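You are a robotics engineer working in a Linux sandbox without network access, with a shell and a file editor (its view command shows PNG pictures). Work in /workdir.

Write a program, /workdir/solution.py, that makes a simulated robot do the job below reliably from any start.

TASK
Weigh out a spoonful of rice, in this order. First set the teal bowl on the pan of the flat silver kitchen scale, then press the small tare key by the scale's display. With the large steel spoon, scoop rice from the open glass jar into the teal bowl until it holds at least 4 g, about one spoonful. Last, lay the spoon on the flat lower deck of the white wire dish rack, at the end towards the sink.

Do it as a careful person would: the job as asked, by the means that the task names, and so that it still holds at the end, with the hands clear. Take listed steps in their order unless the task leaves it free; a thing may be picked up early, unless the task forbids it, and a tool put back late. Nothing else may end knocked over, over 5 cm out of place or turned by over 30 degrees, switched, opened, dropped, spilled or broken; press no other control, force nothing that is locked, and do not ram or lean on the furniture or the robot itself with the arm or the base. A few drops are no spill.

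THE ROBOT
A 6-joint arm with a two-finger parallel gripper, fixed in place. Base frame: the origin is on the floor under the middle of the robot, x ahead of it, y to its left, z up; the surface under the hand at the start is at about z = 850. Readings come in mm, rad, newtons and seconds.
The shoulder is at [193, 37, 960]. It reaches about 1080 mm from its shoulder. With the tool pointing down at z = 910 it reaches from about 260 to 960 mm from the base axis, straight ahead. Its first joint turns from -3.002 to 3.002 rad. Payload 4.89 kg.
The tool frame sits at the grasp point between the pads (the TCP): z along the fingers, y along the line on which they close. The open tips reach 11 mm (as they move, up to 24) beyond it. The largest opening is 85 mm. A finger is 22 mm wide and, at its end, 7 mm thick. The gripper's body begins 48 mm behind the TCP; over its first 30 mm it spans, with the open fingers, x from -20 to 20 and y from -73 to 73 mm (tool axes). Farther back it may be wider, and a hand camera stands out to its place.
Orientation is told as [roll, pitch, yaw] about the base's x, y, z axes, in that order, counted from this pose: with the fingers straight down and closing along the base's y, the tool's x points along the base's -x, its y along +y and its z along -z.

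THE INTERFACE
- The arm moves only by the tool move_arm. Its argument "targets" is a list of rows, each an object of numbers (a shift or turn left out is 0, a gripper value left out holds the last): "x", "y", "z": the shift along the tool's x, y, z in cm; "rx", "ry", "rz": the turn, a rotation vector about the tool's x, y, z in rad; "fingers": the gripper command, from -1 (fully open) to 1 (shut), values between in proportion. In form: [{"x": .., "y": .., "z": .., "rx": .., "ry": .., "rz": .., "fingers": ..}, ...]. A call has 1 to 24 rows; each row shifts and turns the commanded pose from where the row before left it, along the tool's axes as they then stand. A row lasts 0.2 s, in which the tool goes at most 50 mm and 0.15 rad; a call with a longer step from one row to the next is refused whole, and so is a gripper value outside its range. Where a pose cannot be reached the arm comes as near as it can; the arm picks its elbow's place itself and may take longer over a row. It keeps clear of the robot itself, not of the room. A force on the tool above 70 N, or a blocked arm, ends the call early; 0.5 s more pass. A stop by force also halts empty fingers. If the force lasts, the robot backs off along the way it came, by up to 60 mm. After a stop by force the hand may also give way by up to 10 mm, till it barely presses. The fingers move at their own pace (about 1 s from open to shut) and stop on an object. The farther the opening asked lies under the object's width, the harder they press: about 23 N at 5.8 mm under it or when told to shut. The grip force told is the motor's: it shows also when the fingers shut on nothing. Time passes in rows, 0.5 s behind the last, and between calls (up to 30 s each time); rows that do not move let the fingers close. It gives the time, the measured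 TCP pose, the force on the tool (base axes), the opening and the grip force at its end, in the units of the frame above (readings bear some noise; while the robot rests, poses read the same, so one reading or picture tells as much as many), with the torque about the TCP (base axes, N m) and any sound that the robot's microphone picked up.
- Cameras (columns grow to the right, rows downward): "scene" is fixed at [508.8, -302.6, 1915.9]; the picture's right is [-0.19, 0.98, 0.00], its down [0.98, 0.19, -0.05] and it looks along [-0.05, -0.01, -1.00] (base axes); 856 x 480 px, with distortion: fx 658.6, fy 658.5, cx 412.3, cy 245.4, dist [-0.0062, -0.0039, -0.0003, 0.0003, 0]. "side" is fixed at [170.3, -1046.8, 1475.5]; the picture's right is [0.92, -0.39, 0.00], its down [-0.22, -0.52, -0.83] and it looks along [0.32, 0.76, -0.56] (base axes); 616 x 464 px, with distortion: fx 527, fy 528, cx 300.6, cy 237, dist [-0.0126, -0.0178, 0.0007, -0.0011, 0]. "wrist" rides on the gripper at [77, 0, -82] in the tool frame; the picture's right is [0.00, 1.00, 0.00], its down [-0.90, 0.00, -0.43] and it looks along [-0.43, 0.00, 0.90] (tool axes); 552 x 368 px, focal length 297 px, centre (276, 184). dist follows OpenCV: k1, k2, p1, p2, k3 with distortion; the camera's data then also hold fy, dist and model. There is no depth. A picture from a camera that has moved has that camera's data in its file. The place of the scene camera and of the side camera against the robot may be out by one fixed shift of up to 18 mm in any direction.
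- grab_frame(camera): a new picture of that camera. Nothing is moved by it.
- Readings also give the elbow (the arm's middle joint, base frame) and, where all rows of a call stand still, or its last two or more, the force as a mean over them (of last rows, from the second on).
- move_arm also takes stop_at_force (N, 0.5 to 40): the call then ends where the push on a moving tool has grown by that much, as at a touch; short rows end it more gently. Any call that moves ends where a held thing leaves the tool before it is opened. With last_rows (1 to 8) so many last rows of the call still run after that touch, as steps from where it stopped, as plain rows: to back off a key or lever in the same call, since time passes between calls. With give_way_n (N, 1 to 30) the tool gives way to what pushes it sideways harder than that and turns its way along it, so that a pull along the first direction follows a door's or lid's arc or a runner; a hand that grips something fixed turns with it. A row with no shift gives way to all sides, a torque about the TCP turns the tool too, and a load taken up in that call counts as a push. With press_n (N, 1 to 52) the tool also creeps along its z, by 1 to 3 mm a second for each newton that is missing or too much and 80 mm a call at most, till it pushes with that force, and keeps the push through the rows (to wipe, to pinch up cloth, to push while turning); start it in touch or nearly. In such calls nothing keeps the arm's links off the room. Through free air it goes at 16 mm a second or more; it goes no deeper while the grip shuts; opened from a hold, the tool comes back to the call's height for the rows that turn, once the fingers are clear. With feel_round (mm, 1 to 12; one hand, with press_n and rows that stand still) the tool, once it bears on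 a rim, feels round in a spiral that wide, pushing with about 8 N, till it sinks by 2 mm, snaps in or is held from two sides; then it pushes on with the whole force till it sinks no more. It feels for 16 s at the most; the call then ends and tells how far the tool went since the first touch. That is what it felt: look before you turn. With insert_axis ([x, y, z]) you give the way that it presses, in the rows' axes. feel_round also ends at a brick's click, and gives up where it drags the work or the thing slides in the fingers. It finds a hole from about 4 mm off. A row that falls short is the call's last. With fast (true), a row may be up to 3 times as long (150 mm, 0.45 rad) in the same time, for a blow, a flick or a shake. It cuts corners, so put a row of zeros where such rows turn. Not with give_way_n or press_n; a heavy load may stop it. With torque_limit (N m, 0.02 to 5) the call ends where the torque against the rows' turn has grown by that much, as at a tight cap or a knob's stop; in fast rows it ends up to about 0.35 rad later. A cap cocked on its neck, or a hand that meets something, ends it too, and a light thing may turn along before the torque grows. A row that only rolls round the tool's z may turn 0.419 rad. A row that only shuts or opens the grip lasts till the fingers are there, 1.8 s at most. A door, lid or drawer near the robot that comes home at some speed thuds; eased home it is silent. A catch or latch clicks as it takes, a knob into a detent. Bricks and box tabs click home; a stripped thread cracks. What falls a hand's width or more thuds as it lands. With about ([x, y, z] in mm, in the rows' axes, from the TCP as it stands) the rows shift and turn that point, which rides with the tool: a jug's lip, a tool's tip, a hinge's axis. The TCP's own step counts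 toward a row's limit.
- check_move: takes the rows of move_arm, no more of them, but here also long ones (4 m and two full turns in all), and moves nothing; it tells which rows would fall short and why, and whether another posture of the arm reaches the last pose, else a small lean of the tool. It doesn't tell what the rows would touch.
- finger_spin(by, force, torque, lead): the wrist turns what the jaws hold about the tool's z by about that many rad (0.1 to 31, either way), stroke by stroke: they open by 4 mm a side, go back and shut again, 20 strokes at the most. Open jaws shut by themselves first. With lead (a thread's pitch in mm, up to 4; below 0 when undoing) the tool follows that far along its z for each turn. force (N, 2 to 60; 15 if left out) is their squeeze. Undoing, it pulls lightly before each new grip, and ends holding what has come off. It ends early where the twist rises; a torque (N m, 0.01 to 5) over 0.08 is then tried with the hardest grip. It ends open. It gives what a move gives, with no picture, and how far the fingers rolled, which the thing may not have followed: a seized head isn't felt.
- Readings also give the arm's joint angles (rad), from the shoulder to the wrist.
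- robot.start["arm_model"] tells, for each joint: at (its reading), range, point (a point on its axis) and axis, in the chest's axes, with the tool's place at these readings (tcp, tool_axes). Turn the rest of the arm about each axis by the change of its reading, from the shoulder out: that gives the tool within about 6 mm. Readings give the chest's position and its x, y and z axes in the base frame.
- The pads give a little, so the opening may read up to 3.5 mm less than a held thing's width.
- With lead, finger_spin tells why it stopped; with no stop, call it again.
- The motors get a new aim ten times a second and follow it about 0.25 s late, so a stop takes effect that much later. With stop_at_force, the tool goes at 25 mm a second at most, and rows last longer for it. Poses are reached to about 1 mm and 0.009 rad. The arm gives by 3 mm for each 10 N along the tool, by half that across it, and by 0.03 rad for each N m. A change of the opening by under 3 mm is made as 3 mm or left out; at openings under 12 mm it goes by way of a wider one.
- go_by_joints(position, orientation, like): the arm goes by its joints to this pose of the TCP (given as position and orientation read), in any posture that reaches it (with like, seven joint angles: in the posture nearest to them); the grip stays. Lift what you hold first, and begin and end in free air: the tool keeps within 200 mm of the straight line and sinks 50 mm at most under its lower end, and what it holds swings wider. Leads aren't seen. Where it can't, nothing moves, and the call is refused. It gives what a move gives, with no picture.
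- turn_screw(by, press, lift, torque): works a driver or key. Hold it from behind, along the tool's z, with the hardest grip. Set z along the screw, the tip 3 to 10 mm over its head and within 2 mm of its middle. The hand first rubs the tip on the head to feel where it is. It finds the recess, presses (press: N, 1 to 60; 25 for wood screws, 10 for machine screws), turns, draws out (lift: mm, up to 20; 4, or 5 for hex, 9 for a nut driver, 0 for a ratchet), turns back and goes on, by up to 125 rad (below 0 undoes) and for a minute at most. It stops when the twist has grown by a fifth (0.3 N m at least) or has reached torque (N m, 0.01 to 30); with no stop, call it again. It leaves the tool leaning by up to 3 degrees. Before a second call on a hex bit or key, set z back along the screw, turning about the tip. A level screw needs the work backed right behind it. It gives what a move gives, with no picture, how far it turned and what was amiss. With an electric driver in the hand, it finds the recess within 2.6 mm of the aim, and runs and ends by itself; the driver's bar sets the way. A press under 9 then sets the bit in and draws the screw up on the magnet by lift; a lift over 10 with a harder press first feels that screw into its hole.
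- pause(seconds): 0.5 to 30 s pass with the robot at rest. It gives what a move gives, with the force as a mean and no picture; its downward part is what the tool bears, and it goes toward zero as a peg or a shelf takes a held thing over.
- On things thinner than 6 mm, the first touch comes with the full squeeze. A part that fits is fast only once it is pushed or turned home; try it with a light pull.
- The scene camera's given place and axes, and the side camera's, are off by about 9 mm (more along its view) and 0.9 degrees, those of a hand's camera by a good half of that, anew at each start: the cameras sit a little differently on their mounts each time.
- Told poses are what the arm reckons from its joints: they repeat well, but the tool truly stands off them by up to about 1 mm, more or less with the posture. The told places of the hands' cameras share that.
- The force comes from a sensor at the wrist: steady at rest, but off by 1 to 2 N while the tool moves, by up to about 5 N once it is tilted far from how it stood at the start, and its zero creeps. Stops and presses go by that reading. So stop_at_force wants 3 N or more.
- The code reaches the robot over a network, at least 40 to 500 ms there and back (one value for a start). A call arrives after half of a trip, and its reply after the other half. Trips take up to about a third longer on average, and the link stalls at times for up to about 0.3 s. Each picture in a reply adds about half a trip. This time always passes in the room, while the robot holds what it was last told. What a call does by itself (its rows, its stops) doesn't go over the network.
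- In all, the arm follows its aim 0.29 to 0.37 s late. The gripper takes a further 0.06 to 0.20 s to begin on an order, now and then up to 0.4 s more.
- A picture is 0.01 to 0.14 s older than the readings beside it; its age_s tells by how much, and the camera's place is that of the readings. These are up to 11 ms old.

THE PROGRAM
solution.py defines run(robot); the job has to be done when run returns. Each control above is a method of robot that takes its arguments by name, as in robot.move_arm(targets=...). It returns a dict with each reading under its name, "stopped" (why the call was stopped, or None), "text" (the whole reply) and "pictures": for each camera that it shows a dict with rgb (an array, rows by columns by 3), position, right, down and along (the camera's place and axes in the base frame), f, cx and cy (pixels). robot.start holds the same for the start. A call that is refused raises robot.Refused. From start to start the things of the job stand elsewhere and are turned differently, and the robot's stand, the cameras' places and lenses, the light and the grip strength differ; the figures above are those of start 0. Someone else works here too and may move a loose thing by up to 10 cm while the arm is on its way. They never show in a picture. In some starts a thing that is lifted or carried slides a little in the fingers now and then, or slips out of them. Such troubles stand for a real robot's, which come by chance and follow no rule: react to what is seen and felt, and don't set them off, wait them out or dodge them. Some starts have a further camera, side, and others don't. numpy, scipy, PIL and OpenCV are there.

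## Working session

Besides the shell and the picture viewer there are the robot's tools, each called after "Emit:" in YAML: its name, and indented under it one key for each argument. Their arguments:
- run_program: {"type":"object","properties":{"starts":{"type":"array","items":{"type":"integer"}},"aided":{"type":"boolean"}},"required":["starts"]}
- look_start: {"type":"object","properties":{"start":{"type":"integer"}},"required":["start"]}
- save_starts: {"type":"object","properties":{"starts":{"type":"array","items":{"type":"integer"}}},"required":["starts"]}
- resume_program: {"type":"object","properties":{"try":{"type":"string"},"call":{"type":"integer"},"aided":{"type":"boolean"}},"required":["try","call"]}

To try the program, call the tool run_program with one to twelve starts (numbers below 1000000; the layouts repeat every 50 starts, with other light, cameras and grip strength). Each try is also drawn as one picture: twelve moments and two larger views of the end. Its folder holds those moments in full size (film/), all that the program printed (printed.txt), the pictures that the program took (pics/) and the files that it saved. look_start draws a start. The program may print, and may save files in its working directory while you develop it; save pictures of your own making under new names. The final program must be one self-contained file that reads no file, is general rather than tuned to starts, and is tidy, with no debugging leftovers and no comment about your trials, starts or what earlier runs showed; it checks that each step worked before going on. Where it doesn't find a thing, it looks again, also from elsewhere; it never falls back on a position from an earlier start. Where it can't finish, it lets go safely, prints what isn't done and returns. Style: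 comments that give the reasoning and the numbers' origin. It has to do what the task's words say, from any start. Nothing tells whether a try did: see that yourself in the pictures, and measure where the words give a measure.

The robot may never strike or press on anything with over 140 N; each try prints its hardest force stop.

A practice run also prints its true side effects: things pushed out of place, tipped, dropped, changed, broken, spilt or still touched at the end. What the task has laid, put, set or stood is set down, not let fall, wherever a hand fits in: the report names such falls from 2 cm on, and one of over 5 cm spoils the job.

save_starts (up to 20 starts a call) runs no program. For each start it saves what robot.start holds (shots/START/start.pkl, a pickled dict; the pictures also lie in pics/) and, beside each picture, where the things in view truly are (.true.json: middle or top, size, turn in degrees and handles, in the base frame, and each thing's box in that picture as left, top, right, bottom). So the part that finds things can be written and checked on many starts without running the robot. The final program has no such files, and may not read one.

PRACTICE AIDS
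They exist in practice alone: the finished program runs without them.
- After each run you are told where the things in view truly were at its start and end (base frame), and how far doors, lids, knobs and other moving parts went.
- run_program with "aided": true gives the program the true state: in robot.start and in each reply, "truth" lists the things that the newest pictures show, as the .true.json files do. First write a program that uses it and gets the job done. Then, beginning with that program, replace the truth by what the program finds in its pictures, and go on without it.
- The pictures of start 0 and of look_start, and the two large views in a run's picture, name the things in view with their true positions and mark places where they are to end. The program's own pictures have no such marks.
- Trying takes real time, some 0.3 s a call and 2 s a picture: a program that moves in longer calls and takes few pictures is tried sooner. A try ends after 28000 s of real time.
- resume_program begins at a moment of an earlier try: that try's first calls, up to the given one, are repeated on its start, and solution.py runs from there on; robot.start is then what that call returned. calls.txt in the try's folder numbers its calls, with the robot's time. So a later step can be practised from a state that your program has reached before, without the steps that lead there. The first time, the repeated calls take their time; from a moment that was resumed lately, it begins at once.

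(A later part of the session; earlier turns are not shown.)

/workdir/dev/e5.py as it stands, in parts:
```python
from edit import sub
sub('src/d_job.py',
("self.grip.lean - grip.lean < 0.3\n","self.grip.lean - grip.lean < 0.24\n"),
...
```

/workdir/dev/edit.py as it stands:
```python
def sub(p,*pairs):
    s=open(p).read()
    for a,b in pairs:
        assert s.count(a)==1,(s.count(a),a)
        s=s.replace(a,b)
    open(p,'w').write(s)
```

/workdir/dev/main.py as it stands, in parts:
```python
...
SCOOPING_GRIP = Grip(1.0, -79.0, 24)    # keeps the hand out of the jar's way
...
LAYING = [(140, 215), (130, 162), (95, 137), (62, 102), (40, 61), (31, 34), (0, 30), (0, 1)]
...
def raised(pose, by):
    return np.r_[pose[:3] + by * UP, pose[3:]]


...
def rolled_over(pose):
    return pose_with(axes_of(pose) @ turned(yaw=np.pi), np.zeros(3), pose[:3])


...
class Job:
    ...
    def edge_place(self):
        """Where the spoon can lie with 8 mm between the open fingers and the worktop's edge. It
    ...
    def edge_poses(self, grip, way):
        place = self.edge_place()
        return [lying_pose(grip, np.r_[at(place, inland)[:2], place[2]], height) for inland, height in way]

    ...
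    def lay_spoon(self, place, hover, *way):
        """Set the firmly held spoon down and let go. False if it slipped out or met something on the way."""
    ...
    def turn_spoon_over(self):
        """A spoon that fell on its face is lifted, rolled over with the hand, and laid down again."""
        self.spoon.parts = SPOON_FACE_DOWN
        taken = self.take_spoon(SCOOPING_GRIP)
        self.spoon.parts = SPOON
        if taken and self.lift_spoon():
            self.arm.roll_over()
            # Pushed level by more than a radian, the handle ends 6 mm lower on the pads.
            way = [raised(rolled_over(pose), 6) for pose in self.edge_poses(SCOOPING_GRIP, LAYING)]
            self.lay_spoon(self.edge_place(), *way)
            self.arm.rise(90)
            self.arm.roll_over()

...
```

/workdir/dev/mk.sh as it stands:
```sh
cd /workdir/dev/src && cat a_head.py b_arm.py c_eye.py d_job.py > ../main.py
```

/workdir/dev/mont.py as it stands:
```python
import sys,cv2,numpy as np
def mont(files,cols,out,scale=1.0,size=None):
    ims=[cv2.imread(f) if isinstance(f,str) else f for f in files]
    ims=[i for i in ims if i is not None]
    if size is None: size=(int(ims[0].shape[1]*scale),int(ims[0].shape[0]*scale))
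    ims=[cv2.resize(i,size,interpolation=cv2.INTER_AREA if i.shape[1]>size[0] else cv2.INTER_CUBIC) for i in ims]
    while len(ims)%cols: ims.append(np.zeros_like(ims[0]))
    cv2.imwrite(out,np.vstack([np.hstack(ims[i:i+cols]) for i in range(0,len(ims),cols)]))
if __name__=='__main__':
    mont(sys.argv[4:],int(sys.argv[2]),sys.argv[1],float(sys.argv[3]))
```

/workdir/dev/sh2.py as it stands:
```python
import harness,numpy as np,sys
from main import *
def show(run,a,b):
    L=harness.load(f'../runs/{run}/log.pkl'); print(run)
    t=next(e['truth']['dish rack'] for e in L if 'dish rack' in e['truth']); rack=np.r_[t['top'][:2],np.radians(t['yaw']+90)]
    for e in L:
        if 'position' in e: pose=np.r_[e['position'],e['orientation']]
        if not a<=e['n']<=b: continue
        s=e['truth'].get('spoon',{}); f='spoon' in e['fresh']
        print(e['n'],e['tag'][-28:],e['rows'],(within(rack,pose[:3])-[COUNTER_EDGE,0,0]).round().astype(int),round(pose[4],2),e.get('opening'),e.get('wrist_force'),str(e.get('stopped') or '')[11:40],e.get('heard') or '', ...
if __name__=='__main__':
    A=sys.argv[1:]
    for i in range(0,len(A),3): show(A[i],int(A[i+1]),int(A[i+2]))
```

```bash
cd /workdir/dev; python3 sh2.py 084_start205 0 29 084_start205 60 175 2>&1 | grep -E "lay_spoon|roll_over|release|shut" | cut -c1-200
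```

```text
2 n_edge/lay_spoon/travel/move 6 [ 12 244 102] 1.0 11.9 [-1.0, 0.4, -3.2]   [ 82 206  99] 5 [41  0 68]
3 n/lay_on_edge/lay_spoon/move 23 [-43 275  31] 1.0 11.9 [-0.8, 0.0, -4.1]   [ 26 237  27] 5 [40  0 68]
4 n/lay_on_edge/lay_spoon/move 6 [-43 274   1] 1.01 11.9 [-1.2, 1.2, -2.2]   [ 26 235   3] 0 [44  1 66]
5 _spoon/release_spoon/open_to 1 [-43 274   1] 1.0 23.5 [-1.4, 0.6, -3.0]   [ 26 235   3] 0 [44  0 65]
6 poon/release_spoon/rise/move 4 [-43 274  61] 1.0 23.5 [-1.1, 0.2, -3.8]   [ 26 235   3] 0 [-6  0 98]
17 take/take_spoon/shut/open_to 1 [-43 274   1] 1.0 11.9 [-1.0, 0.3, -2.9]   [ 26 235   3] 0 [45  1 66]
22 go/roll_over 16 [ 33 238 196] -1.0 11.9 [-0.7, -1.0, -4.3]   [ 60 211 124] 120 [40  0 70]
23 go/lay_spoon/travel/move 5 [ 80 207 221] -1.0 11.9 [-1.4, 0.2, -4.2]   [113 189 149] 119 [40  0 70]
24 go/lay_spoon/move 24 [ 29 236 130] -1.0 11.9 [-1.2, 0.8, -1.4]   [ 73 210  68] 136 [25 -1 77]
25 go/lay_spoon/move 24 [-23 264  40] -1.0 11.9 [-0.8, -0.3, -3.6]   [ 37 230  12] 175 [-14  -1  73]
26 go/lay_spoon/move 5 [-43 274  36] -1.0 11.9 [-1.0, 0.1, -4.5]   [ 18 241  10] 176 [-15   0  72]
27 go/lay_spoon/move 6 [-43 274   8] -1.0 11.9 [-0.9, -0.2, -1.8]   [ 14 242   9] 155 [-36  -1  54]
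28 _spoon/release_spoon/open_to 1 [-42 274   8] -1.0 24.1 [-0.9, 0.3, -3.3]   [ 11 239   2] 178 [-29  -4  57]
29 poon/release_spoon/rise/move 4 [-43 274  68] -1.0 24.1 [-1.2, 0.3, -3.7]   [ 11 239   2] 178 [21 -4 89]
67 take/take_spoon/shut/open_to 1 [-60 277   0] 1.0 11.9 [-1.1, 0.1, -3.2]   [ 10 238   3] 0 [46  1 66]
72 go/roll_over 16 [ 33 238 195] -1.0 11.9 [-0.6, -1.5, -3.3]   [ 57 213 123] 118 [42  0 68]
73 go/lay_spoon/travel/move 5 [ 80 207 221] -1.0 11.9 [-1.1, 0.5, -3.8]   [110 190 149] 118 [42 -1 68]
74 go/lay_spoon/move 24 [ 28 235 129] -1.0 11.9 [-0.8, 0.6, -1.2]   [ 72 210  69] 135 [24 -1 74]
75 go/lay_spoon/move 24 [-23 263  39] -1.0 11.9 [-1.3, 0.0, -3.8]   [ 35 231  11] 175 [-13  -1  71]
76 go/lay_spoon/move 5 [-42 274  36] -1.0 11.9 [-1.2, 0.1, -2.8]   [ 17 241   9] 176 [-13  -1  71]
77 go/lay_spoon/move 6 [-43 275   8] -1.0 11.9 [-1.8, -0.1, -0.9]   [ 11 243   8] 154 [-34  -2  53]
78 _spoon/release_spoon/open_to 1 [-43 275   8] -1.0 24.1 [-1.4, 0.2, -2.8]   [ 11 243   2] 178 [-29  -2  55]
79 poon/release_spoon/rise/move 4 [-43 275  67] -1.0 24.1 [-0.9, 0.4, -3.4]   [ 11 243   2] 178 [21 -2 88]
81 go/roll_over 16 [-44 274 158] 1.0 24.1 [-1.4, 0.3, -3.3]   [ 11 243   2] 178 [-96   1 137]
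93 take/take_spoon/shut/open_to 1 [-58 285   1] 1.0 11.9 [-1.2, -0.3, -3.1]   [ 11 243   2] 178 [44  0 67]
109 take/take_spoon/shut/open_to 1 [-58 285   0] 1.0 11.9 [-1.0, -0.2, -2.8]   [ 10 243   2] 178 [45  0 67]
123 take/take_spoon/shut/open_to 1 [ 71 198  27] 0.3 11.9 [-0.6, -0.5, -0.5]   [ 78 191   3] 179 [ 2  0 26]
127 _spoon/release_spoon/open_to 1 [ 16 242  27] 0.3 24.1 [-0.3, -0.1, -0.5]   [ 25 238   2] 178 [ 1  0 27]
128 poon/release_spoon/rise/move 4 [ 16 242  88] 0.3 24.1 [-1.0, 0.0, -1.5]   [ 25 238   2] 178 [-17   0  84]
139 take/take_spoon/shut/open_to 1 [-46 276  -1] 1.0 11.9 [-1.0, 0.1, -2.9]   [ 25 238   2] 178 [46  0 66]
143 on/turn_spoon_over/roll_over 16 [ 34 237 194] -1.0 11.9 [-0.7, -1.2, -3.3]   [ 55 215 121] 67 [45 -1 65]
144 n_over/lay_spoon/travel/move 5 [ 80 207 221] -1.0 11.9 [-1.3, 0.2, -3.8]   [107 191 148] 67 [45  0 66]
145 rn_spoon_over/lay_spoon/move 24 [ 29 235 130] -1.0 11.9 [-1.0, 0.3, -1.6]   [ 71 211  69] 48 [26 -1 74]
146 rn_spoon_over/lay_spoon/move 24 [-22 263  40] -1.0 11.9 [-0.7, -0.2, -3.5]   [ 35 231  12] 6 [-12   0  70]
147 rn_spoon_over/lay_spoon/move 5 [-42 273  37] -1.0 11.9 [-1.3, 0.4, -3.0]   [ 16 242  11] 5 [-14   0  70]
148 rn_spoon_over/lay_spoon/move 6 [-42 275   7] -1.0 11.9 [-1.9, 0.5, -1.1]   [ 10 243  10] 27 [-35  -3  50]
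149 _spoon/release_spoon/open_to 1 [-43 275   7] -1.0 24.1 [-1.5, -0.1, -2.9]   [  9 242   3] 0 [-29  -4  53]
150 poon/release_spoon/rise/move 4 [-42 274  67] -1.0 24.1 [-0.9, 0.0, -3.4]   [  9 242   3] 0 [21 -4 85]
152 on/turn_spoon_over/roll_over 16 [-42 274 157] 1.0 24.1 [-1.3, 0.4, -3.2]   [  9 242   3] 0 [-98   4 133]
163 take/take_spoon/shut/open_to 1 [-58 285   1] 1.0 11.9 [-1.0, -0.2, -3.4]   [  8 242   3] 0 [45  0 65]
168 go/roll_over 16 [ 33 239 195] -1.01 11.9 [-0.9, -1.2, -3.6]   [ 54 216 123] 115 [45 -1 65]
169 go/lay_spoon/travel/move 5 [ 80 206 221] -1.0 11.9 [-1.3, 0.4, -3.3]   [107 193 148] 114 [46  0 64]
170 go/lay_spoon/move 24 [ 28 235 130] -1.0 11.9 [-1.5, 0.8, -1.1]   [ 70 211  69] 135 [25 -1 74]
171 go/lay_spoon/move 24 [-24 263  40] -1.0 11.9 [-0.9, -0.5, -3.3]   [ 33 231  12] 175 [-12  -1  70]
172 go/lay_spoon/move 5 [-44 275  37] -1.0 11.9 [-0.9, -0.1, -3.3]   [ 14 242  10] 176 [-13   0  70]
173 go/lay_spoon/move 6 [-43 274   8] -1.0 11.9 [-1.3, 0.5, -1.0]   [ 11 243   8] 154 [-34  -1  52]
174 _spoon/release_spoon/open_to 1 [-43 274   8] -1.0 24.1 [-1.2, 0.3, -2.5]   [ 10 244   2] 178 [-28  -1  54]
175 poon/release_spoon/rise/move 4 [-43 274  67] -1.0 24.1 [-0.9, 0.4, -3.5]   [ 10 244   2] 178 [22 -2 86]
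```

```bash
cd /workdir/dev; python3 - <<'E'
from edit import sub
sub('src/d_job.py',("""            # Pushed level by more than a radian, the handle ends 6 mm lower on the pads.
            way = [raised(rolled_over(pose), 6) for pose in self.edge_poses(SCOOPING_GRIP, LAYING)]
            self.lay_spoon(self.edge_place(), *way)
""","""            # Pushed level by more than a radian, the handle works its way 20 mm down the pads.
            way = self.edge_poses(SCOOPING_GRIP, LAYING[:-1] + [(0, 21)])
            self.lay_spoon(self.edge_place(), *map(rolled_over, way))
"""))
E
sh mk.sh && cp main.py ../solution.py && cp main.py main_085.py; python3 fake.py "[0]" "range(0,6,2)" | tail; awk 'length>120' main.py | wc -l
```

```text
0 0 None Done. 478 (-3, 'trial/run/tare/touch') {'miss scale': 1, 'miss spoon': 1, 'miss jar': 1, 'take': 6, 'fd': 4}
2 0 None Done. 427 (-3, 'trial/run/tare/touch') {'miss scale': 2, 'miss spoon': 1, 'take': 5, 'fd': 3}
4 0 None Done. 444 (-3, 'trial/run/tare/touch') {'miss scale': 1, 'miss spoon': 1, 'take': 6, 'fd': 4}
0
```

Emit:
run_program:
  starts: [220,221,222,223,224,225,226,227,228,229]

```text
start 220: the program ran to its end; ended at 425 s after 166 calls; force stops 0; side effects: none; picture: runs/085_start220/film.png
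truly, at the start (base frame, mm): bowl middle [646.0, -2.0, 880.0], turned 152.0 degrees; kitchen scale pan top [352.0, -495.0, 868.0], turned -128.0 degrees; kitchen scale tare button middle [236.0, -475.0, 869.0], slid to -0.0 (shut 0.0, open 2.0); spoon middle [497.0, -151.0, 853.0], turned -128.0 degrees; rice jar middle [485.0, -394.0, 924.0], turned 62.0 degrees; dish rack top [737.0, -482.0, 901.0], turned -128.0 degrees; kitchen scale middle [338.0, -484.0, 859.0], turned -128.0 degrees; hob power key middle [252.0, -605.0, 856.0], slid to -0.0 (shut 0.0, open 2.0); back ring key middle [218.0, -648.0, 856.0], slid to -0.0 (shut 0.0, open 2.0)
truly, at the end (base frame, mm): bowl middle [354.0, -495.0, 898.0], turned 151.0 degrees; kitchen scale pan top [352.0, -495.0, 868.0], turned -128.0 degrees; kitchen scale tare button middle [236.0, -475.0, 869.0], slid to -0.0 (shut 0.0, open 2.0); spoon middle [719.0, -489.0, 905.0], turned -84.0 degrees; rice jar middle [485.0, -394.0, 924.0], turned 62.0 degrees; dish rack top [737.0, -482.0, 901.0], turned -128.0 degrees; cutlery cup middle [835.0, -544.0, 948.0], turned -128.0 degrees; dish rack middle [699.0, -579.0, 988.0], turned -128.0 degrees; lid middle [616.0, -308.0, 858.0], turned 142.0 degrees; drip tray middle [699.0, -579.0, 869.0], turned -128.0 degrees; tap spout middle [1007.0, -205.0, 902.0], turned to 0.0 degrees (shut -28.0, open 28.0); washing-up liquid middle [1106.0, -301.0, 963.0], turned -128.0 degrees; kitchen scale middle [338.0, -484.0, 859.0], turned -128.0 degrees; kitchen tap middle [1065.0, -198.0, 943.0], turned to -0.0 degrees (shut 0.0, open 28.0)
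truly, parts that move: kitchen scale tare button slides from 0 (shut) to 2 (open) mm: -0 at the start, -0 to 1 on the way, -0 at the end; hob power key slides from 0 (shut) to 2 (open) mm: -0 at the start, -0 to -0 on the way, -0 at the end; back ring key slides from 0 (shut) to 2 (open) mm: -0 at the start, -0 to -0 on the way, -0 at the end; front ring key slides from 0 (shut) to 2 (open) mm: -0 at the start, -0 to -0 on the way, -0 at the end; hob minus key slides from 0 (shut) to 2 (open) mm: -0 at the start, -0 to -0 on the way, -0 at the end; tap spout turns from -28 (shut) to 28 (open) degrees: 0 at the start, 0 to 0 on the way, 0 at the end; left sink cupboard door turns from 0 (shut) to 88 (open) degrees: 0 at the start, 0 to 0 on the way, 0 at the end; hob plus key slides from 0 (shut) to 2 (open) mm: -0 at the start, -0 to -0 on the way, -0 at the end
The scale shows 0 g.
The scale shows 2 g.
The scale shows 4 g.
The scale shows 4 g.
The scale shows 6 g.
Done.

start 221: the program ran to its end; ended at 282 s after 131 calls; force stops 0; side effects: none; picture: runs/085_start221/film.png
truly, at the start (base frame, mm): bowl middle [551.0, -164.0, 880.0], turned -140.0 degrees; kitchen scale pan top [195.0, -569.0, 868.0], turned -137.0 degrees; kitchen scale tare button middle [83.0, -531.0, 869.0], slid to -0.0 (shut 0.0, open 2.0); spoon middle [319.0, -270.0, 853.0], turned -137.0 degrees; rice jar middle [307.0, -437.0, 924.0], turned -93.0 degrees; dish rack top [578.0, -612.0, 901.0], turned -137.0 degrees; lid middle [483.0, -422.0, 858.0], turned 133.0 degrees
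truly, at the end (base frame, mm): bowl middle [196.0, -569.0, 898.0], turned -140.0 degrees; kitchen scale pan top [195.0, -569.0, 868.0], turned -137.0 degrees; kitchen scale tare button middle [83.0, -531.0, 869.0], slid to -0.0 (shut 0.0, open 2.0); spoon middle [455.0, -143.0, 853.0], turned -75.0 degrees; rice jar middle [307.0, -437.0, 924.0], turned -93.0 degrees; dish rack top [578.0, -612.0, 901.0], turned -137.0 degrees; lid middle [483.0, -422.0, 858.0], turned 133.0 degrees
truly, parts that move: kitchen scale tare button slides from 0 (shut) to 2 (open) mm: -0 at the start, -0 to 2 on the way, -0 at the end; hob power key slides from 0 (shut) to 2 (open) mm: -0 at the start, -0 to -0 on the way, -0 at the end; back ring key slides from 0 (shut) to 2 (open) mm: -0 at the start, -0 to -0 on the way, -0 at the end; front ring key slides from 0 (shut) to 2 (open) mm: -0 at the start, -0 to -0 on the way, -0 at the end; hob minus key slides from 0 (shut) to 2 (open) mm: -0 at the start, -0 to -0 on the way, -0 at the end; tap spout turns from -28 (shut) to 28 (open) degrees: 0 at the start, 0 to 0 on the way, 0 at the end; left sink cupboard door turns from 0 (shut) to 88 (open) degrees: 0 at the start, 0 to 0 on the way, 0 at the end
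The scale shows 2 g.
The scale shows 3 g.
Not done: scooping the rice, laying the spoon in the rack (the scale's display can't be read).

start 222: the program ran to its end; ended at 303 s after 141 calls; force stops 0; side effects: none; picture: runs/085_start222/film.png
truly, at the start (base frame, mm): bowl middle [612.0, -139.0, 880.0], turned -133.0 degrees; kitchen scale pan top [231.0, -551.0, 868.0], turned -141.0 degrees; kitchen scale tare button middle [123.0, -505.0, 869.0], slid to -0.0 (shut 0.0, open 2.0); spoon middle [442.0, -230.0, 853.0], turned -161.0 degrees; rice jar middle [311.0, -383.0, 924.0], turned -172.0 degrees; dish rack top [609.0, -625.0, 901.0], turned -141.0 degrees; hob power key middle [108.0, -635.0, 856.0], slid to -0.0 (shut 0.0, open 2.0); back ring key middle [65.0, -669.0, 856.0], slid to -0.0 (shut 0.0, open 2.0); kitchen scale middle [219.0, -537.0, 859.0], turned -141.0 degrees; front ring key middle [23.0, -704.0, 856.0], slid to -0.0 (shut 0.0, open 2.0); hob minus key middle [-20.0, -738.0, 856.0], slid to -0.0 (shut 0.0, open 2.0)
truly, at the end (base frame, mm): bowl middle [230.0, -550.0, 898.0], turned -130.0 degrees; kitchen scale pan top [231.0, -551.0, 868.0], turned -141.0 degrees; kitchen scale tare button middle [123.0, -505.0, 869.0], slid to -0.0 (shut 0.0, open 2.0); spoon middle [586.0, -626.0, 905.0], turned -97.0 degrees; rice jar middle [311.0, -383.0, 924.0], turned -172.0 degrees; dish rack top [609.0, -625.0, 901.0], turned -141.0 degrees; cutlery cup middle [691.0, -707.0, 948.0], turned -141.0 degrees; dish rack middle [550.0, -711.0, 988.0], turned -141.0 degrees; lid middle [530.0, -428.0, 858.0], turned 129.0 degrees; drip tray middle [550.0, -711.0, 869.0], turned -141.0 degrees; tap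 spout middle [935.0, -415.0, 902.0], turned to 0.0 degrees (shut -28.0, open 28.0); kitchen scale middle [219.0, -537.0, 859.0], turned -141.0 degrees; washing-up liquid middle [1009.0, -531.0, 963.0], turned -141.0 degrees; kitchen tap middle [992.0, -421.0, 943.0], turned to -0.0 degrees (shut 0.0, open 28.0)
truly, parts that move: kitchen scale tare button slides from 0 (shut) to 2 (open) mm: -0 at the start, -0 to 1.6 on the way, -0 at the end; hob power key slides from 0 (shut) to 2 (open) mm: -0 at the start, -0 to -0 on the way, -0 at the end; back ring key slides from 0 (shut) to 2 (open) mm: -0 at the start, -0 to -0 on the way, -0 at the end; front ring key slides from 0 (shut) to 2 (open) mm: -0 at the start, -0 to -0 on the way, -0 at the end; hob minus key slides from 0 (shut) to 2 (open) mm: -0 at the start, -0 to -0 on the way, -0 at the end; tap spout turns from -28 (shut) to 28 (open) degrees: 0 at the start, 0 to 0 on the way, 0 at the end; hob plus key slides from 0 (shut) to 2 (open) mm: -0 at the start, -0 to -0 on the way, -0 at the end; cutlery drawer slides from 0 (shut) to 350 (open) mm: 0 at the start, 0 to 0 on the way, 0 at the end
The scale shows 2 g.
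The scale shows 4 g.
The scale shows 5 g.
Done.

start 223: the program ran to its end; ended at 397 s after 207 calls; force stops 0; side effects: none; picture: runs/085_start223/film.png
truly, at the start (base frame, mm): bowl middle [639.0, -106.0, 880.0], turned 135.0 degrees; kitchen scale pan top [232.0, -602.0, 868.0], turned -136.0 degrees; kitchen scale tare button middle [120.0, -566.0, 869.0], slid to -0.0 (shut 0.0, open 2.0); spoon middle [432.0, -300.0, 853.0], turned 123.0 degrees; rice jar middle [366.0, -492.0, 924.0], turned 54.0 degrees; dish rack top [615.0, -638.0, 901.0], turned -136.0 degrees; kitchen scale middle [219.0, -589.0, 859.0], turned -136.0 degrees; hob power key middle [118.0, -697.0, 856.0], slid to -0.0 (shut 0.0, open 2.0); back ring key middle [78.0, -735.0, 856.0], slid to -0.0 (shut 0.0, open 2.0); front ring key middle [39.0, -774.0, 856.0], slid to -0.0 (shut 0.0, open 2.0); hob minus key middle [0.0, -813.0, 856.0], slid to -0.0 (shut 0.0, open 2.0)
truly, at the end (base frame, mm): bowl middle [232.0, -601.0, 898.0], turned 135.0 degrees; kitchen scale pan top [232.0, -602.0, 868.0], turned -136.0 degrees; kitchen scale tare button middle [120.0, -566.0, 869.0], slid to -0.0 (shut 0.0, open 2.0); spoon middle [593.0, -641.0, 905.0], turned -91.0 degrees; rice jar middle [366.0, -492.0, 924.0], turned 54.0 degrees; dish rack top [615.0, -638.0, 901.0], turned -136.0 degrees; cutlery cup middle [705.0, -712.0, 948.0], turned -136.0 degrees; dish rack middle [565.0, -730.0, 988.0], turned -136.0 degrees; lid middle [517.0, -450.0, 858.0], turned 134.0 degrees; drip tray middle [565.0, -730.0, 869.0], turned -136.0 degrees; tap spout middle [919.0, -398.0, 902.0], turned to 0.0 degrees (shut -28.0, open 28.0); kitchen scale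 middle [219.0, -589.0, 859.0], turned -136.0 degrees; washing-up liquid middle [1005.0, -507.0, 963.0], turned -136.0 degrees; kitchen tap middle [977.0, -399.0, 943.0], turned to -0.0 degrees (shut 0.0, open 28.0)
truly, parts that move: kitchen scale tare button slides from 0 (shut) to 2 (open) mm: -0 at the start, -0 to 1.7 on the way, -0 at the end; hob power key slides from 0 (shut) to 2 (open) mm: -0 at the start, -0 to -0 on the way, -0 at the end; back ring key slides from 0 (shut) to 2 (open) mm: -0 at the start, -0 to -0 on the way, -0 at the end; front ring key slides from 0 (shut) to 2 (open) mm: -0 at the start, -0 to -0 on the way, -0 at the end; hob minus key slides from 0 (shut) to 2 (open) mm: -0 at the start, -0 to -0 on the way, -0 at the end; tap spout turns from -28 (shut) to 28 (open) degrees: 0 at the start, 0 to 0 on the way, 0 at the end; left sink cupboard door turns from 0 (shut) to 88 (open) degrees: 0 at the start, 0 to 0 on the way, 0 at the end; cutlery drawer slides from 0 (shut) to 350 (open) mm: 0 at the start, 0 to 0 on the way, 0 at the end
The spoon slipped out with the hand 30 mm high.
The scale shows 0 g.
The scale shows 3 g.
The scale shows 4 g.
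The scale shows 5 g.
Done.

start 224: the program ran to its end; ended at 398 s after 166 calls; force stops 0; side effects: none; picture: runs/085_start224/film.png
truly, at the start (base frame, mm): bowl middle [612.0, -144.0, 880.0], turned -127.0 degrees; kitchen scale pan top [202.0, -560.0, 868.0], turned -139.0 degrees; kitchen scale tare button middle [92.0, -517.0, 869.0], slid to -0.0 (shut 0.0, open 2.0); spoon middle [431.0, -283.0, 853.0], turned -152.0 degrees; rice jar middle [381.0, -477.0, 924.0], turned -108.0 degrees; dish rack top [582.0, -620.0, 901.0], turned -139.0 degrees; kitchen scale middle [190.0, -546.0, 859.0], turned -139.0 degrees; hob power key middle [82.0, -648.0, 856.0], slid to -0.0 (shut 0.0, open 2.0); back ring key middle [40.0, -684.0, 856.0], slid to -0.0 (shut 0.0, open 2.0); front ring key middle [-1.0, -720.0, 856.0], slid to -0.0 (shut 0.0, open 2.0)
truly, at the end (base frame, mm): bowl middle [202.0, -559.0, 898.0], turned -127.0 degrees; kitchen scale pan top [202.0, -560.0, 868.0], turned -139.0 degrees; kitchen scale tare button middle [92.0, -517.0, 869.0], slid to -0.0 (shut 0.0, open 2.0); spoon middle [561.0, -623.0, 905.0], turned -94.0 degrees; rice jar middle [381.0, -477.0, 924.0], turned -108.0 degrees; dish rack top [582.0, -620.0, 901.0], turned -139.0 degrees; cutlery cup middle [667.0, -699.0, 948.0], turned -139.0 degrees; dish rack middle [526.0, -708.0, 988.0], turned -139.0 degrees; lid middle [496.0, -426.0, 858.0], turned 131.0 degrees; drip tray middle [526.0, -708.0, 869.0], turned -139.0 degrees; tap spout middle [900.0, -399.0, 902.0], turned to 0.0 degrees (shut -28.0, open 28.0); kitchen scale middle [190.0, -546.0, 859.0], turned -139.0 degrees; washing-up liquid middle [979.0, -513.0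, 963.0], turned -139.0 degrees; kitchen tap middle [958.0, -404.0, 943.0], turned to -0.0 degrees (shut 0.0, open 28.0)
truly, parts that move: kitchen scale tare button slides from 0 (shut) to 2 (open) mm: -0 at the start, -0 to 1.2 on the way, -0 at the end; hob power key slides from 0 (shut) to 2 (open) mm: -0 at the start, -0 to -0 on the way, -0 at the end; back ring key slides from 0 (shut) to 2 (open) mm: -0 at the start, -0 to -0 on the way, -0 at the end; front ring key slides from 0 (shut) to 2 (open) mm: -0 at the start, -0 to -0 on the way, -0 at the end; hob minus key slides from 0 (shut) to 2 (open) mm: -0 at the start, -0 to -0 on the way, -0 at the end; tap spout turns from -28 (shut) to 28 (open) degrees: 0 at the start, 0 to 0 on the way, 0 at the end; left sink cupboard door turns from 0 (shut) to 88 (open) degrees: 0 at the start, 0 to 0 on the way, 0 at the end; hob plus key slides from 0 (shut) to 2 (open) mm: -0 at the start, -0 to -0 on the way, -0 at the end
The scale shows 0 g.
The scale shows 2 g.
The scale shows 3 g.
The scale shows 4 g.
The scale shows 6 g.
Done.

start 225: the program ran to its end; ended at 295 s after 140 calls; force stops 0; side effects: none; picture: runs/085_start225/film.png
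truly, at the start (base frame, mm): bowl middle [633.0, -100.0, 880.0], turned -161.0 degrees; kitchen scale pan top [226.0, -543.0, 868.0], turned -139.0 degrees; kitchen scale tare button middle [117.0, -499.0, 869.0], slid to -0.0 (shut 0.0, open 2.0); spoon middle [436.0, -234.0, 853.0], turned -139.0 degrees; rice jar middle [361.0, -406.0, 924.0], turned 143.0 degrees; dish rack top [606.0, -606.0, 901.0], turned -139.0 degrees; hob power key middle [106.0, -630.0, 856.0], slid to -0.0 (shut 0.0, open 2.0); kitchen scale middle [214.0, -529.0, 859.0], turned -139.0 degrees; back ring key middle [64.0, -665.0, 856.0], slid to -0.0 (shut 0.0, open 2.0); front ring key middle [22.0, -701.0, 856.0], slid to -0.0 (shut 0.0, open 2.0); hob minus key middle [-20.0, -737.0, 856.0], slid to -0.0 (shut 0.0, open 2.0); hob plus key middle [-61.0, -773.0, 856.0], slid to -0.0 (shut 0.0, open 2.0)
truly, at the end (base frame, mm): bowl middle [226.0, -542.0, 898.0], turned -160.0 degrees; kitchen scale pan top [226.0, -543.0, 868.0], turned -139.0 degrees; kitchen scale tare button middle [117.0, -499.0, 869.0], slid to -0.0 (shut 0.0, open 2.0); spoon middle [584.0, -607.0, 905.0], turned -95.0 degrees; rice jar middle [361.0, -406.0, 924.0], turned 143.0 degrees; dish rack top [606.0, -606.0, 901.0], turned -139.0 degrees; cutlery cup middle [690.0, -685.0, 948.0], turned -139.0 degrees; dish rack middle [550.0, -693.0, 988.0], turned -139.0 degrees; lid middle [522.0, -411.0, 858.0], turned 131.0 degrees; drip tray middle [550.0, -693.0, 869.0], turned -139.0 degrees; tap spout middle [926.0, -387.0, 902.0], turned to 0.0 degrees (shut -28.0, open 28.0); kitchen scale middle [214.0, -529.0, 859.0], turned -139.0 degrees; washing-up liquid middle [1004.0, -501.0, 963.0],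 turned -139.0 degrees; kitchen tap middle [984.0, -392.0, 943.0], turned to -0.0 degrees (shut 0.0, open 28.0)
truly, parts that move: kitchen scale tare button slides from 0 (shut) to 2 (open) mm: -0 at the start, -0 to 1.6 on the way, -0 at the end; hob power key slides from 0 (shut) to 2 (open) mm: -0 at the start, -0 to -0 on the way, -0 at the end; back ring key slides from 0 (shut) to 2 (open) mm: -0 at the start, -0 to -0 on the way, -0 at the end; front ring key slides from 0 (shut) to 2 (open) mm: -0 at the start, -0 to -0 on the way, -0 at the end; hob minus key slides from 0 (shut) to 2 (open) mm: -0 at the start, -0 to -0 on the way, -0 at the end; hob plus key slides from 0 (shut) to 2 (open) mm: -0 at the start, -0 to -0 on the way, -0 at the end; tap spout turns from -28 (shut) to 28 (open) degrees: 0 at the start, 0 to 0 on the way, 0 at the end; left sink cupboard door turns from 0 (shut) to 88 (open) degrees: 0 at the start, 0 to 0 on the way, 0 at the end
The scale shows 2 g.
The scale shows 4 g.
The scale shows 6 g.
Done.

start 226: the program ran to its end; ended at 303 s after 142 calls; force stops 0; side effects: none; picture: runs/085_start226/film.png
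truly, at the start (base frame, mm): bowl middle [646.0, -147.0, 880.0], turned 32.0 degrees; kitchen scale pan top [195.0, -591.0, 868.0], turned -139.0 degrees; kitchen scale tare button middle [85.0, -549.0, 869.0], slid to -0.0 (shut 0.0, open 2.0); spoon middle [400.0, -279.0, 853.0], turned -139.0 degrees; rice jar middle [297.0, -455.0, 924.0], turned -20.0 degrees; dish rack top [576.0, -648.0, 901.0], turned -139.0 degrees; lid middle [488.0, -454.0, 858.0], turned 131.0 degrees
truly, at the end (base frame, mm): bowl middle [196.0, -594.0, 898.0], turned 30.0 degrees; kitchen scale pan top [195.0, -591.0, 868.0], turned -139.0 degrees; kitchen scale tare button middle [85.0, -549.0, 869.0], slid to -0.0 (shut 0.0, open 2.0); spoon middle [554.0, -651.0, 905.0], turned -94.0 degrees; rice jar middle [297.0, -455.0, 924.0], turned -20.0 degrees; dish rack top [576.0, -648.0, 901.0], turned -139.0 degrees; cutlery cup middle [661.0, -726.0, 948.0], turned -139.0 degrees; dish rack middle [521.0, -736.0, 988.0], turned -139.0 degrees; lid middle [488.0, -454.0, 858.0], turned 131.0 degrees; drip tray middle [521.0, -736.0, 869.0], turned -139.0 degrees; tap spout middle [892.0, -424.0, 902.0], turned to 0.0 degrees (shut -28.0, open 28.0); kitchen scale middle [183.0, -577.0, 859.0], turned -139.0 degrees; washing-up liquid middle [972.0, -537.0, 963.0], turned -139.0 degrees; kitchen tap middle [950.0, -427.0, 943.0], turned to -0.0 degrees (shut 0.0, open 28.0)
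truly, parts that move: kitchen scale tare button slides from 0 (shut) to 2 (open) mm: -0 at the start, -0 to 1.6 on the way, -0 at the end; hob power key slides from 0 (shut) to 2 (open) mm: -0 at the start, -0 to -0 on the way, -0 at the end; back ring key slides from 0 (shut) to 2 (open) mm: -0 at the start, -0 to -0 on the way, -0 at the end; front ring key slides from 0 (shut) to 2 (open) mm: -0 at the start, -0 to -0 on the way, -0 at the end; hob minus key slides from 0 (shut) to 2 (open) mm: -0 at the start, -0 to -0 on the way, -0 at the end; tap spout turns from -28 (shut) to 28 (open) degrees: 0 at the start, 0 to 0 on the way, 0 at the end; kitchen tap turns from 0 (shut) to 28 (open) degrees: -0 at the start, -0 to -0 on the way, -0 at the end; left sink cupboard door turns from 0 (shut) to 88 (open) degrees: 0 at the start, 0 to 0 on the way, 0 at the end
The scale shows 0 g.
The scale shows 3 g.
The scale shows 5 g.
Done.

start 227: the program ran to its end; ended at 392 s after 188 calls; force stops 0; side effects: none; picture: runs/085_start227/film.png
truly, at the start (base frame, mm): bowl middle [629.0, -170.0, 880.0], turned -91.0 degrees; kitchen scale pan top [218.0, -598.0, 868.0], turned -139.0 degrees; kitchen scale tare button middle [108.0, -556.0, 869.0], slid to -0.0 (shut 0.0, open 2.0); spoon middle [431.0, -307.0, 853.0], turned -142.0 degrees; rice jar middle [352.0, -477.0, 924.0], turned -153.0 degrees; dish rack top [599.0, -657.0, 901.0], turned -139.0 degrees; lid middle [512.0, -463.0, 858.0], turned 131.0 degrees
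truly, at the end (base frame, mm): bowl middle [218.0, -599.0, 898.0], turned -93.0 degrees; kitchen scale pan top [218.0, -598.0, 868.0], turned -139.0 degrees; kitchen scale tare button middle [108.0, -556.0, 869.0], slid to -0.0 (shut 0.0, open 2.0); spoon middle [575.0, -660.0, 905.0], turned -95.0 degrees; rice jar middle [352.0, -477.0, 924.0], turned -153.0 degrees; dish rack top [599.0, -657.0, 901.0], turned -139.0 degrees; cutlery cup middle [684.0, -735.0, 948.0], turned -139.0 degrees; dish rack middle [544.0, -745.0, 988.0], turned -139.0 degrees; lid middle [512.0, -463.0, 858.0], turned 131.0 degrees; drip tray middle [544.0, -745.0, 869.0], turned -139.0 degrees; tap spout middle [916.0, -434.0, 902.0], turned to 0.0 degrees (shut -28.0, open 28.0); kitchen scale middle [206.0, -584.0, 859.0], turned -139.0 degrees; washing-up liquid middle [995.0, -548.0, 963.0], turned -139.0 degrees; kitchen tap middle [974.0, -439.0, 943.0], turned to -0.0 degrees (shut 0.0, open 28.0)
truly, parts that move: kitchen scale tare button slides from 0 (shut) to 2 (open) mm: -0 at the start, -0 to 1.2 on the way, -0 at the end; hob power key slides from 0 (shut) to 2 (open) mm: -0 at the start, -0 to -0 on the way, -0 at the end; back ring key slides from 0 (shut) to 2 (open) mm: -0 at the start, -0 to -0 on the way, -0 at the end; front ring key slides from 0 (shut) to 2 (open) mm: -0 at the start, -0 to -0 on the way, -0 at the end; hob minus key slides from 0 (shut) to 2 (open) mm: -0 at the start, -0 to -0 on the way, -0 at the end; tap spout turns from -28 (shut) to 28 (open) degrees: 0 at the start, 0 to 0 on the way, 0 at the end; hob plus key slides from 0 (shut) to 2 (open) mm: -0 at the start, -0 to -0 on the way, -0 at the end; left sink cupboard door turns from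 0 (shut) to 88 (open) degrees: 0 at the start, 0 to 0 on the way, 0 at the end
The scale shows 2 g.
The scale shows 2 g.
The scale shows 3 g.
The scale shows 4 g.
The scale shows 6 g.
Done.

start 228: the program ran to its end; ended at 368 s after 186 calls; force stops 0; side effects: none; picture: runs/085_start228/film.png
truly, at the start (base frame, mm): bowl middle [604.0, -75.0, 880.0], turned -7.0 degrees; kitchen scale pan top [273.0, -500.0, 868.0], turned -134.0 degrees; kitchen scale tare button middle [160.0, -466.0, 869.0], slid to -0.0 (shut 0.0, open 2.0); spoon middle [457.0, -203.0, 853.0], turned 170.0 degrees; rice jar middle [351.0, -337.0, 924.0], turned 100.0 degrees; dish rack top [657.0, -528.0, 901.0], turned -134.0 degrees; lid middle [555.0, -342.0, 858.0], turned 136.0 degrees
truly, at the end (base frame, mm): bowl middle [273.0, -500.0, 898.0], turned -9.0 degrees; kitchen scale pan top [273.0, -500.0, 868.0], turned -134.0 degrees; kitchen scale tare button middle [160.0, -466.0, 869.0], slid to -0.0 (shut 0.0, open 2.0); spoon middle [636.0, -533.0, 905.0], turned -90.0 degrees; rice jar middle [351.0, -337.0, 924.0], turned 100.0 degrees; dish rack top [657.0, -528.0, 901.0], turned -134.0 degrees; cutlery cup middle [748.0, -600.0, 948.0], turned -134.0 degrees; dish rack middle [609.0, -621.0, 988.0], turned -134.0 degrees; lid middle [555.0, -342.0, 858.0], turned 136.0 degrees; drip tray middle [609.0, -621.0, 869.0], turned -134.0 degrees; tap spout middle [956.0, -282.0, 902.0], turned to 0.0 degrees (shut -28.0, open 28.0); kitchen scale middle [260.0, -487.0, 859.0], turned -134.0 degrees; washing-up liquid middle [1044.0, -389.0, 963.0], turned -134.0 degrees; kitchen tap middle [1014.0, -281.0, 943.0], turned to -0.0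 degrees (shut 0.0, open 28.0)
truly, parts that move: kitchen scale tare button slides from 0 (shut) to 2 (open) mm: -0 at the start, -0 to 1.5 on the way, -0 at the end; hob power key slides from 0 (shut) to 2 (open) mm: -0 at the start, -0 to -0 on the way, -0 at the end; back ring key slides from 0 (shut) to 2 (open) mm: -0 at the start, -0 to -0 on the way, -0 at the end; front ring key slides from 0 (shut) to 2 (open) mm: -0 at the start, -0 to -0 on the way, -0 at the end; hob minus key slides from 0 (shut) to 2 (open) mm: -0 at the start, -0 to -0 on the way, -0 at the end; tap spout turns from -28 (shut) to 28 (open) degrees: 0 at the start, 0 to 0 on the way, 0 at the end; hob plus key slides from 0 (shut) to 2 (open) mm: -0 at the start, -0 to -0 on the way, -0 at the end; cutlery drawer slides from 0 (shut) to 350 (open) mm: 0 at the start, 0 to 0 on the way, 0 at the end
The scale shows 0 g.
The scale shows 3 g.
The scale shows 4 g.
The scale shows 5 g.
Done.

start 229: the program ran to its end; ended at 391 s after 189 calls; force stops 0; side effects: none; picture: runs/085_start229/film.png
truly, at the start (base frame, mm): bowl middle [580.0, -172.0, 880.0], turned -96.0 degrees; kitchen scale pan top [188.0, -545.0, 868.0], turned -140.0 degrees; kitchen scale tare button middle [78.0, -502.0, 869.0], slid to -0.0 (shut 0.0, open 2.0); spoon middle [414.0, -271.0, 853.0], turned 164.0 degrees; rice jar middle [351.0, -483.0, 924.0], turned -44.0 degrees; dish rack top [568.0, -608.0, 901.0], turned -140.0 degrees; lid middle [483.0, -414.0, 858.0], turned 130.0 degrees
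truly, at the end (base frame, mm): bowl middle [187.0, -544.0, 898.0], turned -99.0 degrees; kitchen scale pan top [188.0, -545.0, 868.0], turned -140.0 degrees; kitchen scale tare button middle [78.0, -502.0, 869.0], slid to -0.0 (shut 0.0, open 2.0); spoon middle [544.0, -610.0, 905.0], turned -95.0 degrees; rice jar middle [351.0, -483.0, 924.0], turned -44.0 degrees; dish rack top [568.0, -608.0, 901.0], turned -140.0 degrees; cutlery cup middle [652.0, -688.0, 948.0], turned -140.0 degrees; dish rack middle [511.0, -696.0, 988.0], turned -140.0 degrees; lid middle [483.0, -414.0, 858.0], turned 130.0 degrees; drip tray middle [511.0, -696.0, 869.0], turned -140.0 degrees; tap spout middle [887.0, -390.0, 902.0], turned to 0.0 degrees (shut -28.0, open 28.0); kitchen scale middle [176.0, -531.0, 859.0], turned -140.0 degrees; washing-up liquid middle [965.0, -504.0, 963.0], turned -140.0 degrees; kitchen tap middle [945.0, -395.0, 943.0], turned to -0.0 degrees (shut 0.0, open 28.0)
truly, parts that move: kitchen scale tare button slides from 0 (shut) to 2 (open) mm: -0 at the start, -0 to 1.3 on the way, -0 at the end; hob power key slides from 0 (shut) to 2 (open) mm: -0 at the start, -0 to -0 on the way, -0 at the end; back ring key slides from 0 (shut) to 2 (open) mm: -0 at the start, -0 to -0 on the way, -0 at the end; front ring key slides from 0 (shut) to 2 (open) mm: -0 at the start, -0 to -0 on the way, -0 at the end; hob minus key slides from 0 (shut) to 2 (open) mm: -0 at the start, -0 to -0 on the way, -0 at the end; tap spout turns from -28 (shut) to 28 (open) degrees: 0 at the start, 0 to 0 on the way, 0 at the end; cutlery drawer slides from 0 (shut) to 350 (open) mm: 0 at the start, 0 to 0 on the way, 0 at the end; left sink cupboard door turns from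 0 (shut) to 88 (open) degrees: 0 at the start, 0 to 0 on the way, 0 at the end
The scale shows 0 g.
The scale shows 2 g.
The scale shows 3 g.
The scale shows 3 g.
The scale shows 4 g.
The scale shows 5 g.
Done.
```

```bash
cd /workdir/dev; ls ../runs/085_start221/pics | grep png | tail -30 | tr '\n' ' '; cat lab.py; cat offl.py | head -40; grep -n "def read_display" -B30 -A60 src/c_eye.py
```

```text
024_wrist.png 027_wrist.png 031_wrist.png 038_wrist.png 047_wrist.png 051_wrist.png 053_wrist.png 060_wrist.png 061_wrist.png 064_wrist.png 068_wrist.png 073_wrist.png 081_wrist.png 085_wrist.png 089_wrist.png 096_wrist.png 098_wrist.png 108_wrist.png 113_wrist.png 115_wrist.png 124_wrist.png 129_wrist.png 131_wrist.png 140_wrist.png 144_wrist.png 147_wrist.png 149_wrist.png 151_wrist.png 153_wrist.png 156_wrist.png import sys,glob,cv2
from mont import mont
run,a,b,cols,sc=sys.argv[1],int(sys.argv[2]),int(sys.argv[3]),int(sys.argv[4]),float(sys.argv[5])
ims=[]
for f in sorted(glob.glob(f'/workdir/runs/{run}/pics/*wrist.png')):
    n=int(f.split('/')[-1][:3])
    if a<=n<=b: im=cv2.imread(f); cv2.putText(im,str(n),(5,25),0,0.9,(0,255,0),2); ims.append(im)
mont(ims,cols,'m1.png',sc)
"""Views of an unlogged run, from its pictures."""
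import json,cv2,numpy as np,glob,pickle
from main import *
def load(run):
    D=f'/workdir/runs/{run}/pics/'; ns=[int(f[-13:-10]) for f in sorted(glob.glob(D+'*_wrist.png'))]
    def V(n,op,m):
        j=json.load(open(D+'%03d_wrist.json'%n)); j['rgb']=cv2.imread(D+'%03d_wrist.png'%n)[...,::-1].copy(); return View(j,op,m)
    vs=[V(n,85,np.zeros(6)) for n in ns[1:13]]
    k=next(i for i,v in enumerate(vs) if v.tool[0][2]<1170); vs=vs[k:k+6]
    m=calibrated(vs)
    for v in vs: v.remount(m)
    sc=Thing('scale',SCALE,0.3,turns=True); sc.spot(vs[1]); rack=np.r_[at(sc.place,*RACK_FROM_SCALE)[:2],sc.place[2]]
    trials = grid(*(around(*axis) for axis in zip(rack, (60, 60, 0.06), (3, 3, 0.02))))
    rack,_,s=fit(vs[-2:],RACK,trials,(3,3,0.02,0,0),1.5); assert s>0.2
    return ns,(lambda n,op: V(n,op,m)),rack[:3].astype(float),m
307-        score = fit([view], NECK, trials, (0, 0.2, 0.005, 3, 0), 1.5, (tcp + origin, axes))[1]
308-        return grip if score > HANDLE_SCORE else None
309-    # Going back along the smooth handle, the first edge is its end; later ones lie behind it.
310-    slides = np.arange(14, -4, -0.25)
311-    votes = view.votes(HANDLE_END, grid(slides), 1.0, (tcp + origin, axes)).mean(axis=1)
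312-    peaks = (votes[:-1] > 0.25) & (votes[:-1] > votes[1:])
313-    along = grip.along - (slides[peaks.argmax()] if peaks.any() else 0)
314-    on_edge = turned(roll=np.pi / 2)    # this makes the pads' plane that of the trials
315-    parts = [np.c_[(part[:, :3] - (along, 0, 0)) @ on_edge, part[:, 3:6] @ on_edge, part[:, 6:]]
316-             for part in colourless([SPOON[0], np.vstack(SPOON[1:])])]
317-    trials = grid(0, 0, around(0, 0.4, 0.004), (-1, 0, 1))
318-    found, _, score = fit([view], parts, trials, (0, 0, 0.004, 0.5, 0.005), 1.5,
319-                          (tcp + origin + grip.along * axes[:, 0], axes @ on_edge), doubts=(0, 0, 0.2, 0.005, 50))
320-    return grip._replace(lean=grip.lean - float(found[2]), along=along) if score > 0.15 else None
321-
322-
323-def face_down(view, place):
324-    """Seen from the side, the spoon's rim stands over the line of its handle, or lies under it."""
325-    trials = grid(around(place[0], 12, 1.5), around(place[1], 12, 1.5), around(place[2], 0.12, 0.02))
326-    up, down = (fit([view], parts, trials, (1, 1, 0.02, 0, 0), 1.5)[1] for parts in (SPOON, SPOON_FACE_DOWN))
327-    return down > max(up, 0.3)
328-
329-
330-def handle_on_deck(view, place):
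331-    """Whether the spoon's handle lies on the rack's deck near a place."""
332-    trials = grid(around(0, 15, 5), around(0, 15, 0.7), around(0, 0.2, 0.01))
333-    deck = at(place, height=DECK_HEIGHT), turned(yaw=place[2])
334-    return fit([view], colourless(SPOON[1:]), trials, (3, 1, 0.01, 0, 0), 1.5, deck)[1] > HANDLE_SCORE
335-
336-
337:def read_display(view, scale):
338-    """The grams shown, or None. The text is centred: digits 11.6 mm apart, then ' g', as wide as
339-    1.6 digits. Three digits are set 5 % smaller. A digit matches by about 0.9, or 0.8 with a stray
340-    grain on it; with a wrong count of digits the match is 0.5."""
341-    trials = grid(around(scale[0], 8, 1), around(scale[1], 8, 1), scale[2])
342-    scale = fit([view], SCALE[1:], trials, (1, 1, 0.005, 0, 0), 1.5)[0]
343-    patterns = [cv2.resize(digit, None, fx=3, fy=3, interpolation=cv2.INTER_CUBIC) for digit in DIGITS]
344-    rows, columns = np.mgrid[-20:20, -15:15] * 1.45 / 3 + 0.24          # with some play all round
345-    for count, size in ((3, 0.95), (2, 1.0), (1, 1.0)):
346-        likeness = []
347-        for k in range(count):
348-            up, right = 2 - rows, columns + 11.6 * (k + 0.5 - (count + 1.6) / 2)
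349-            cell = at(scale, *DISPLAY_AT, 18.6) + size * np.dstack([up, -right, 0 * up]) @ turned(yaw=scale[2]).T
350-            ink = -np.float32(cv2.remap(view.rgb[..., 1], np.float32(view.pixels(cell)), None, cv2.INTER_CUBIC))
351-            likeness.append([cv2.matchTemplate(ink, pattern, cv2.TM_CCOEFF_NORMED).max() for pattern in patterns])
352-        if np.max(likeness, axis=1).min() > 0.77:
353-            return int(''.join(map(str, np.argmax(likeness, axis=1))))
354-    return None
```

```bash
cd /workdir/dev; python3 lab.py 085_start221 108 156 3 0.9
```

```text
(no output)
```

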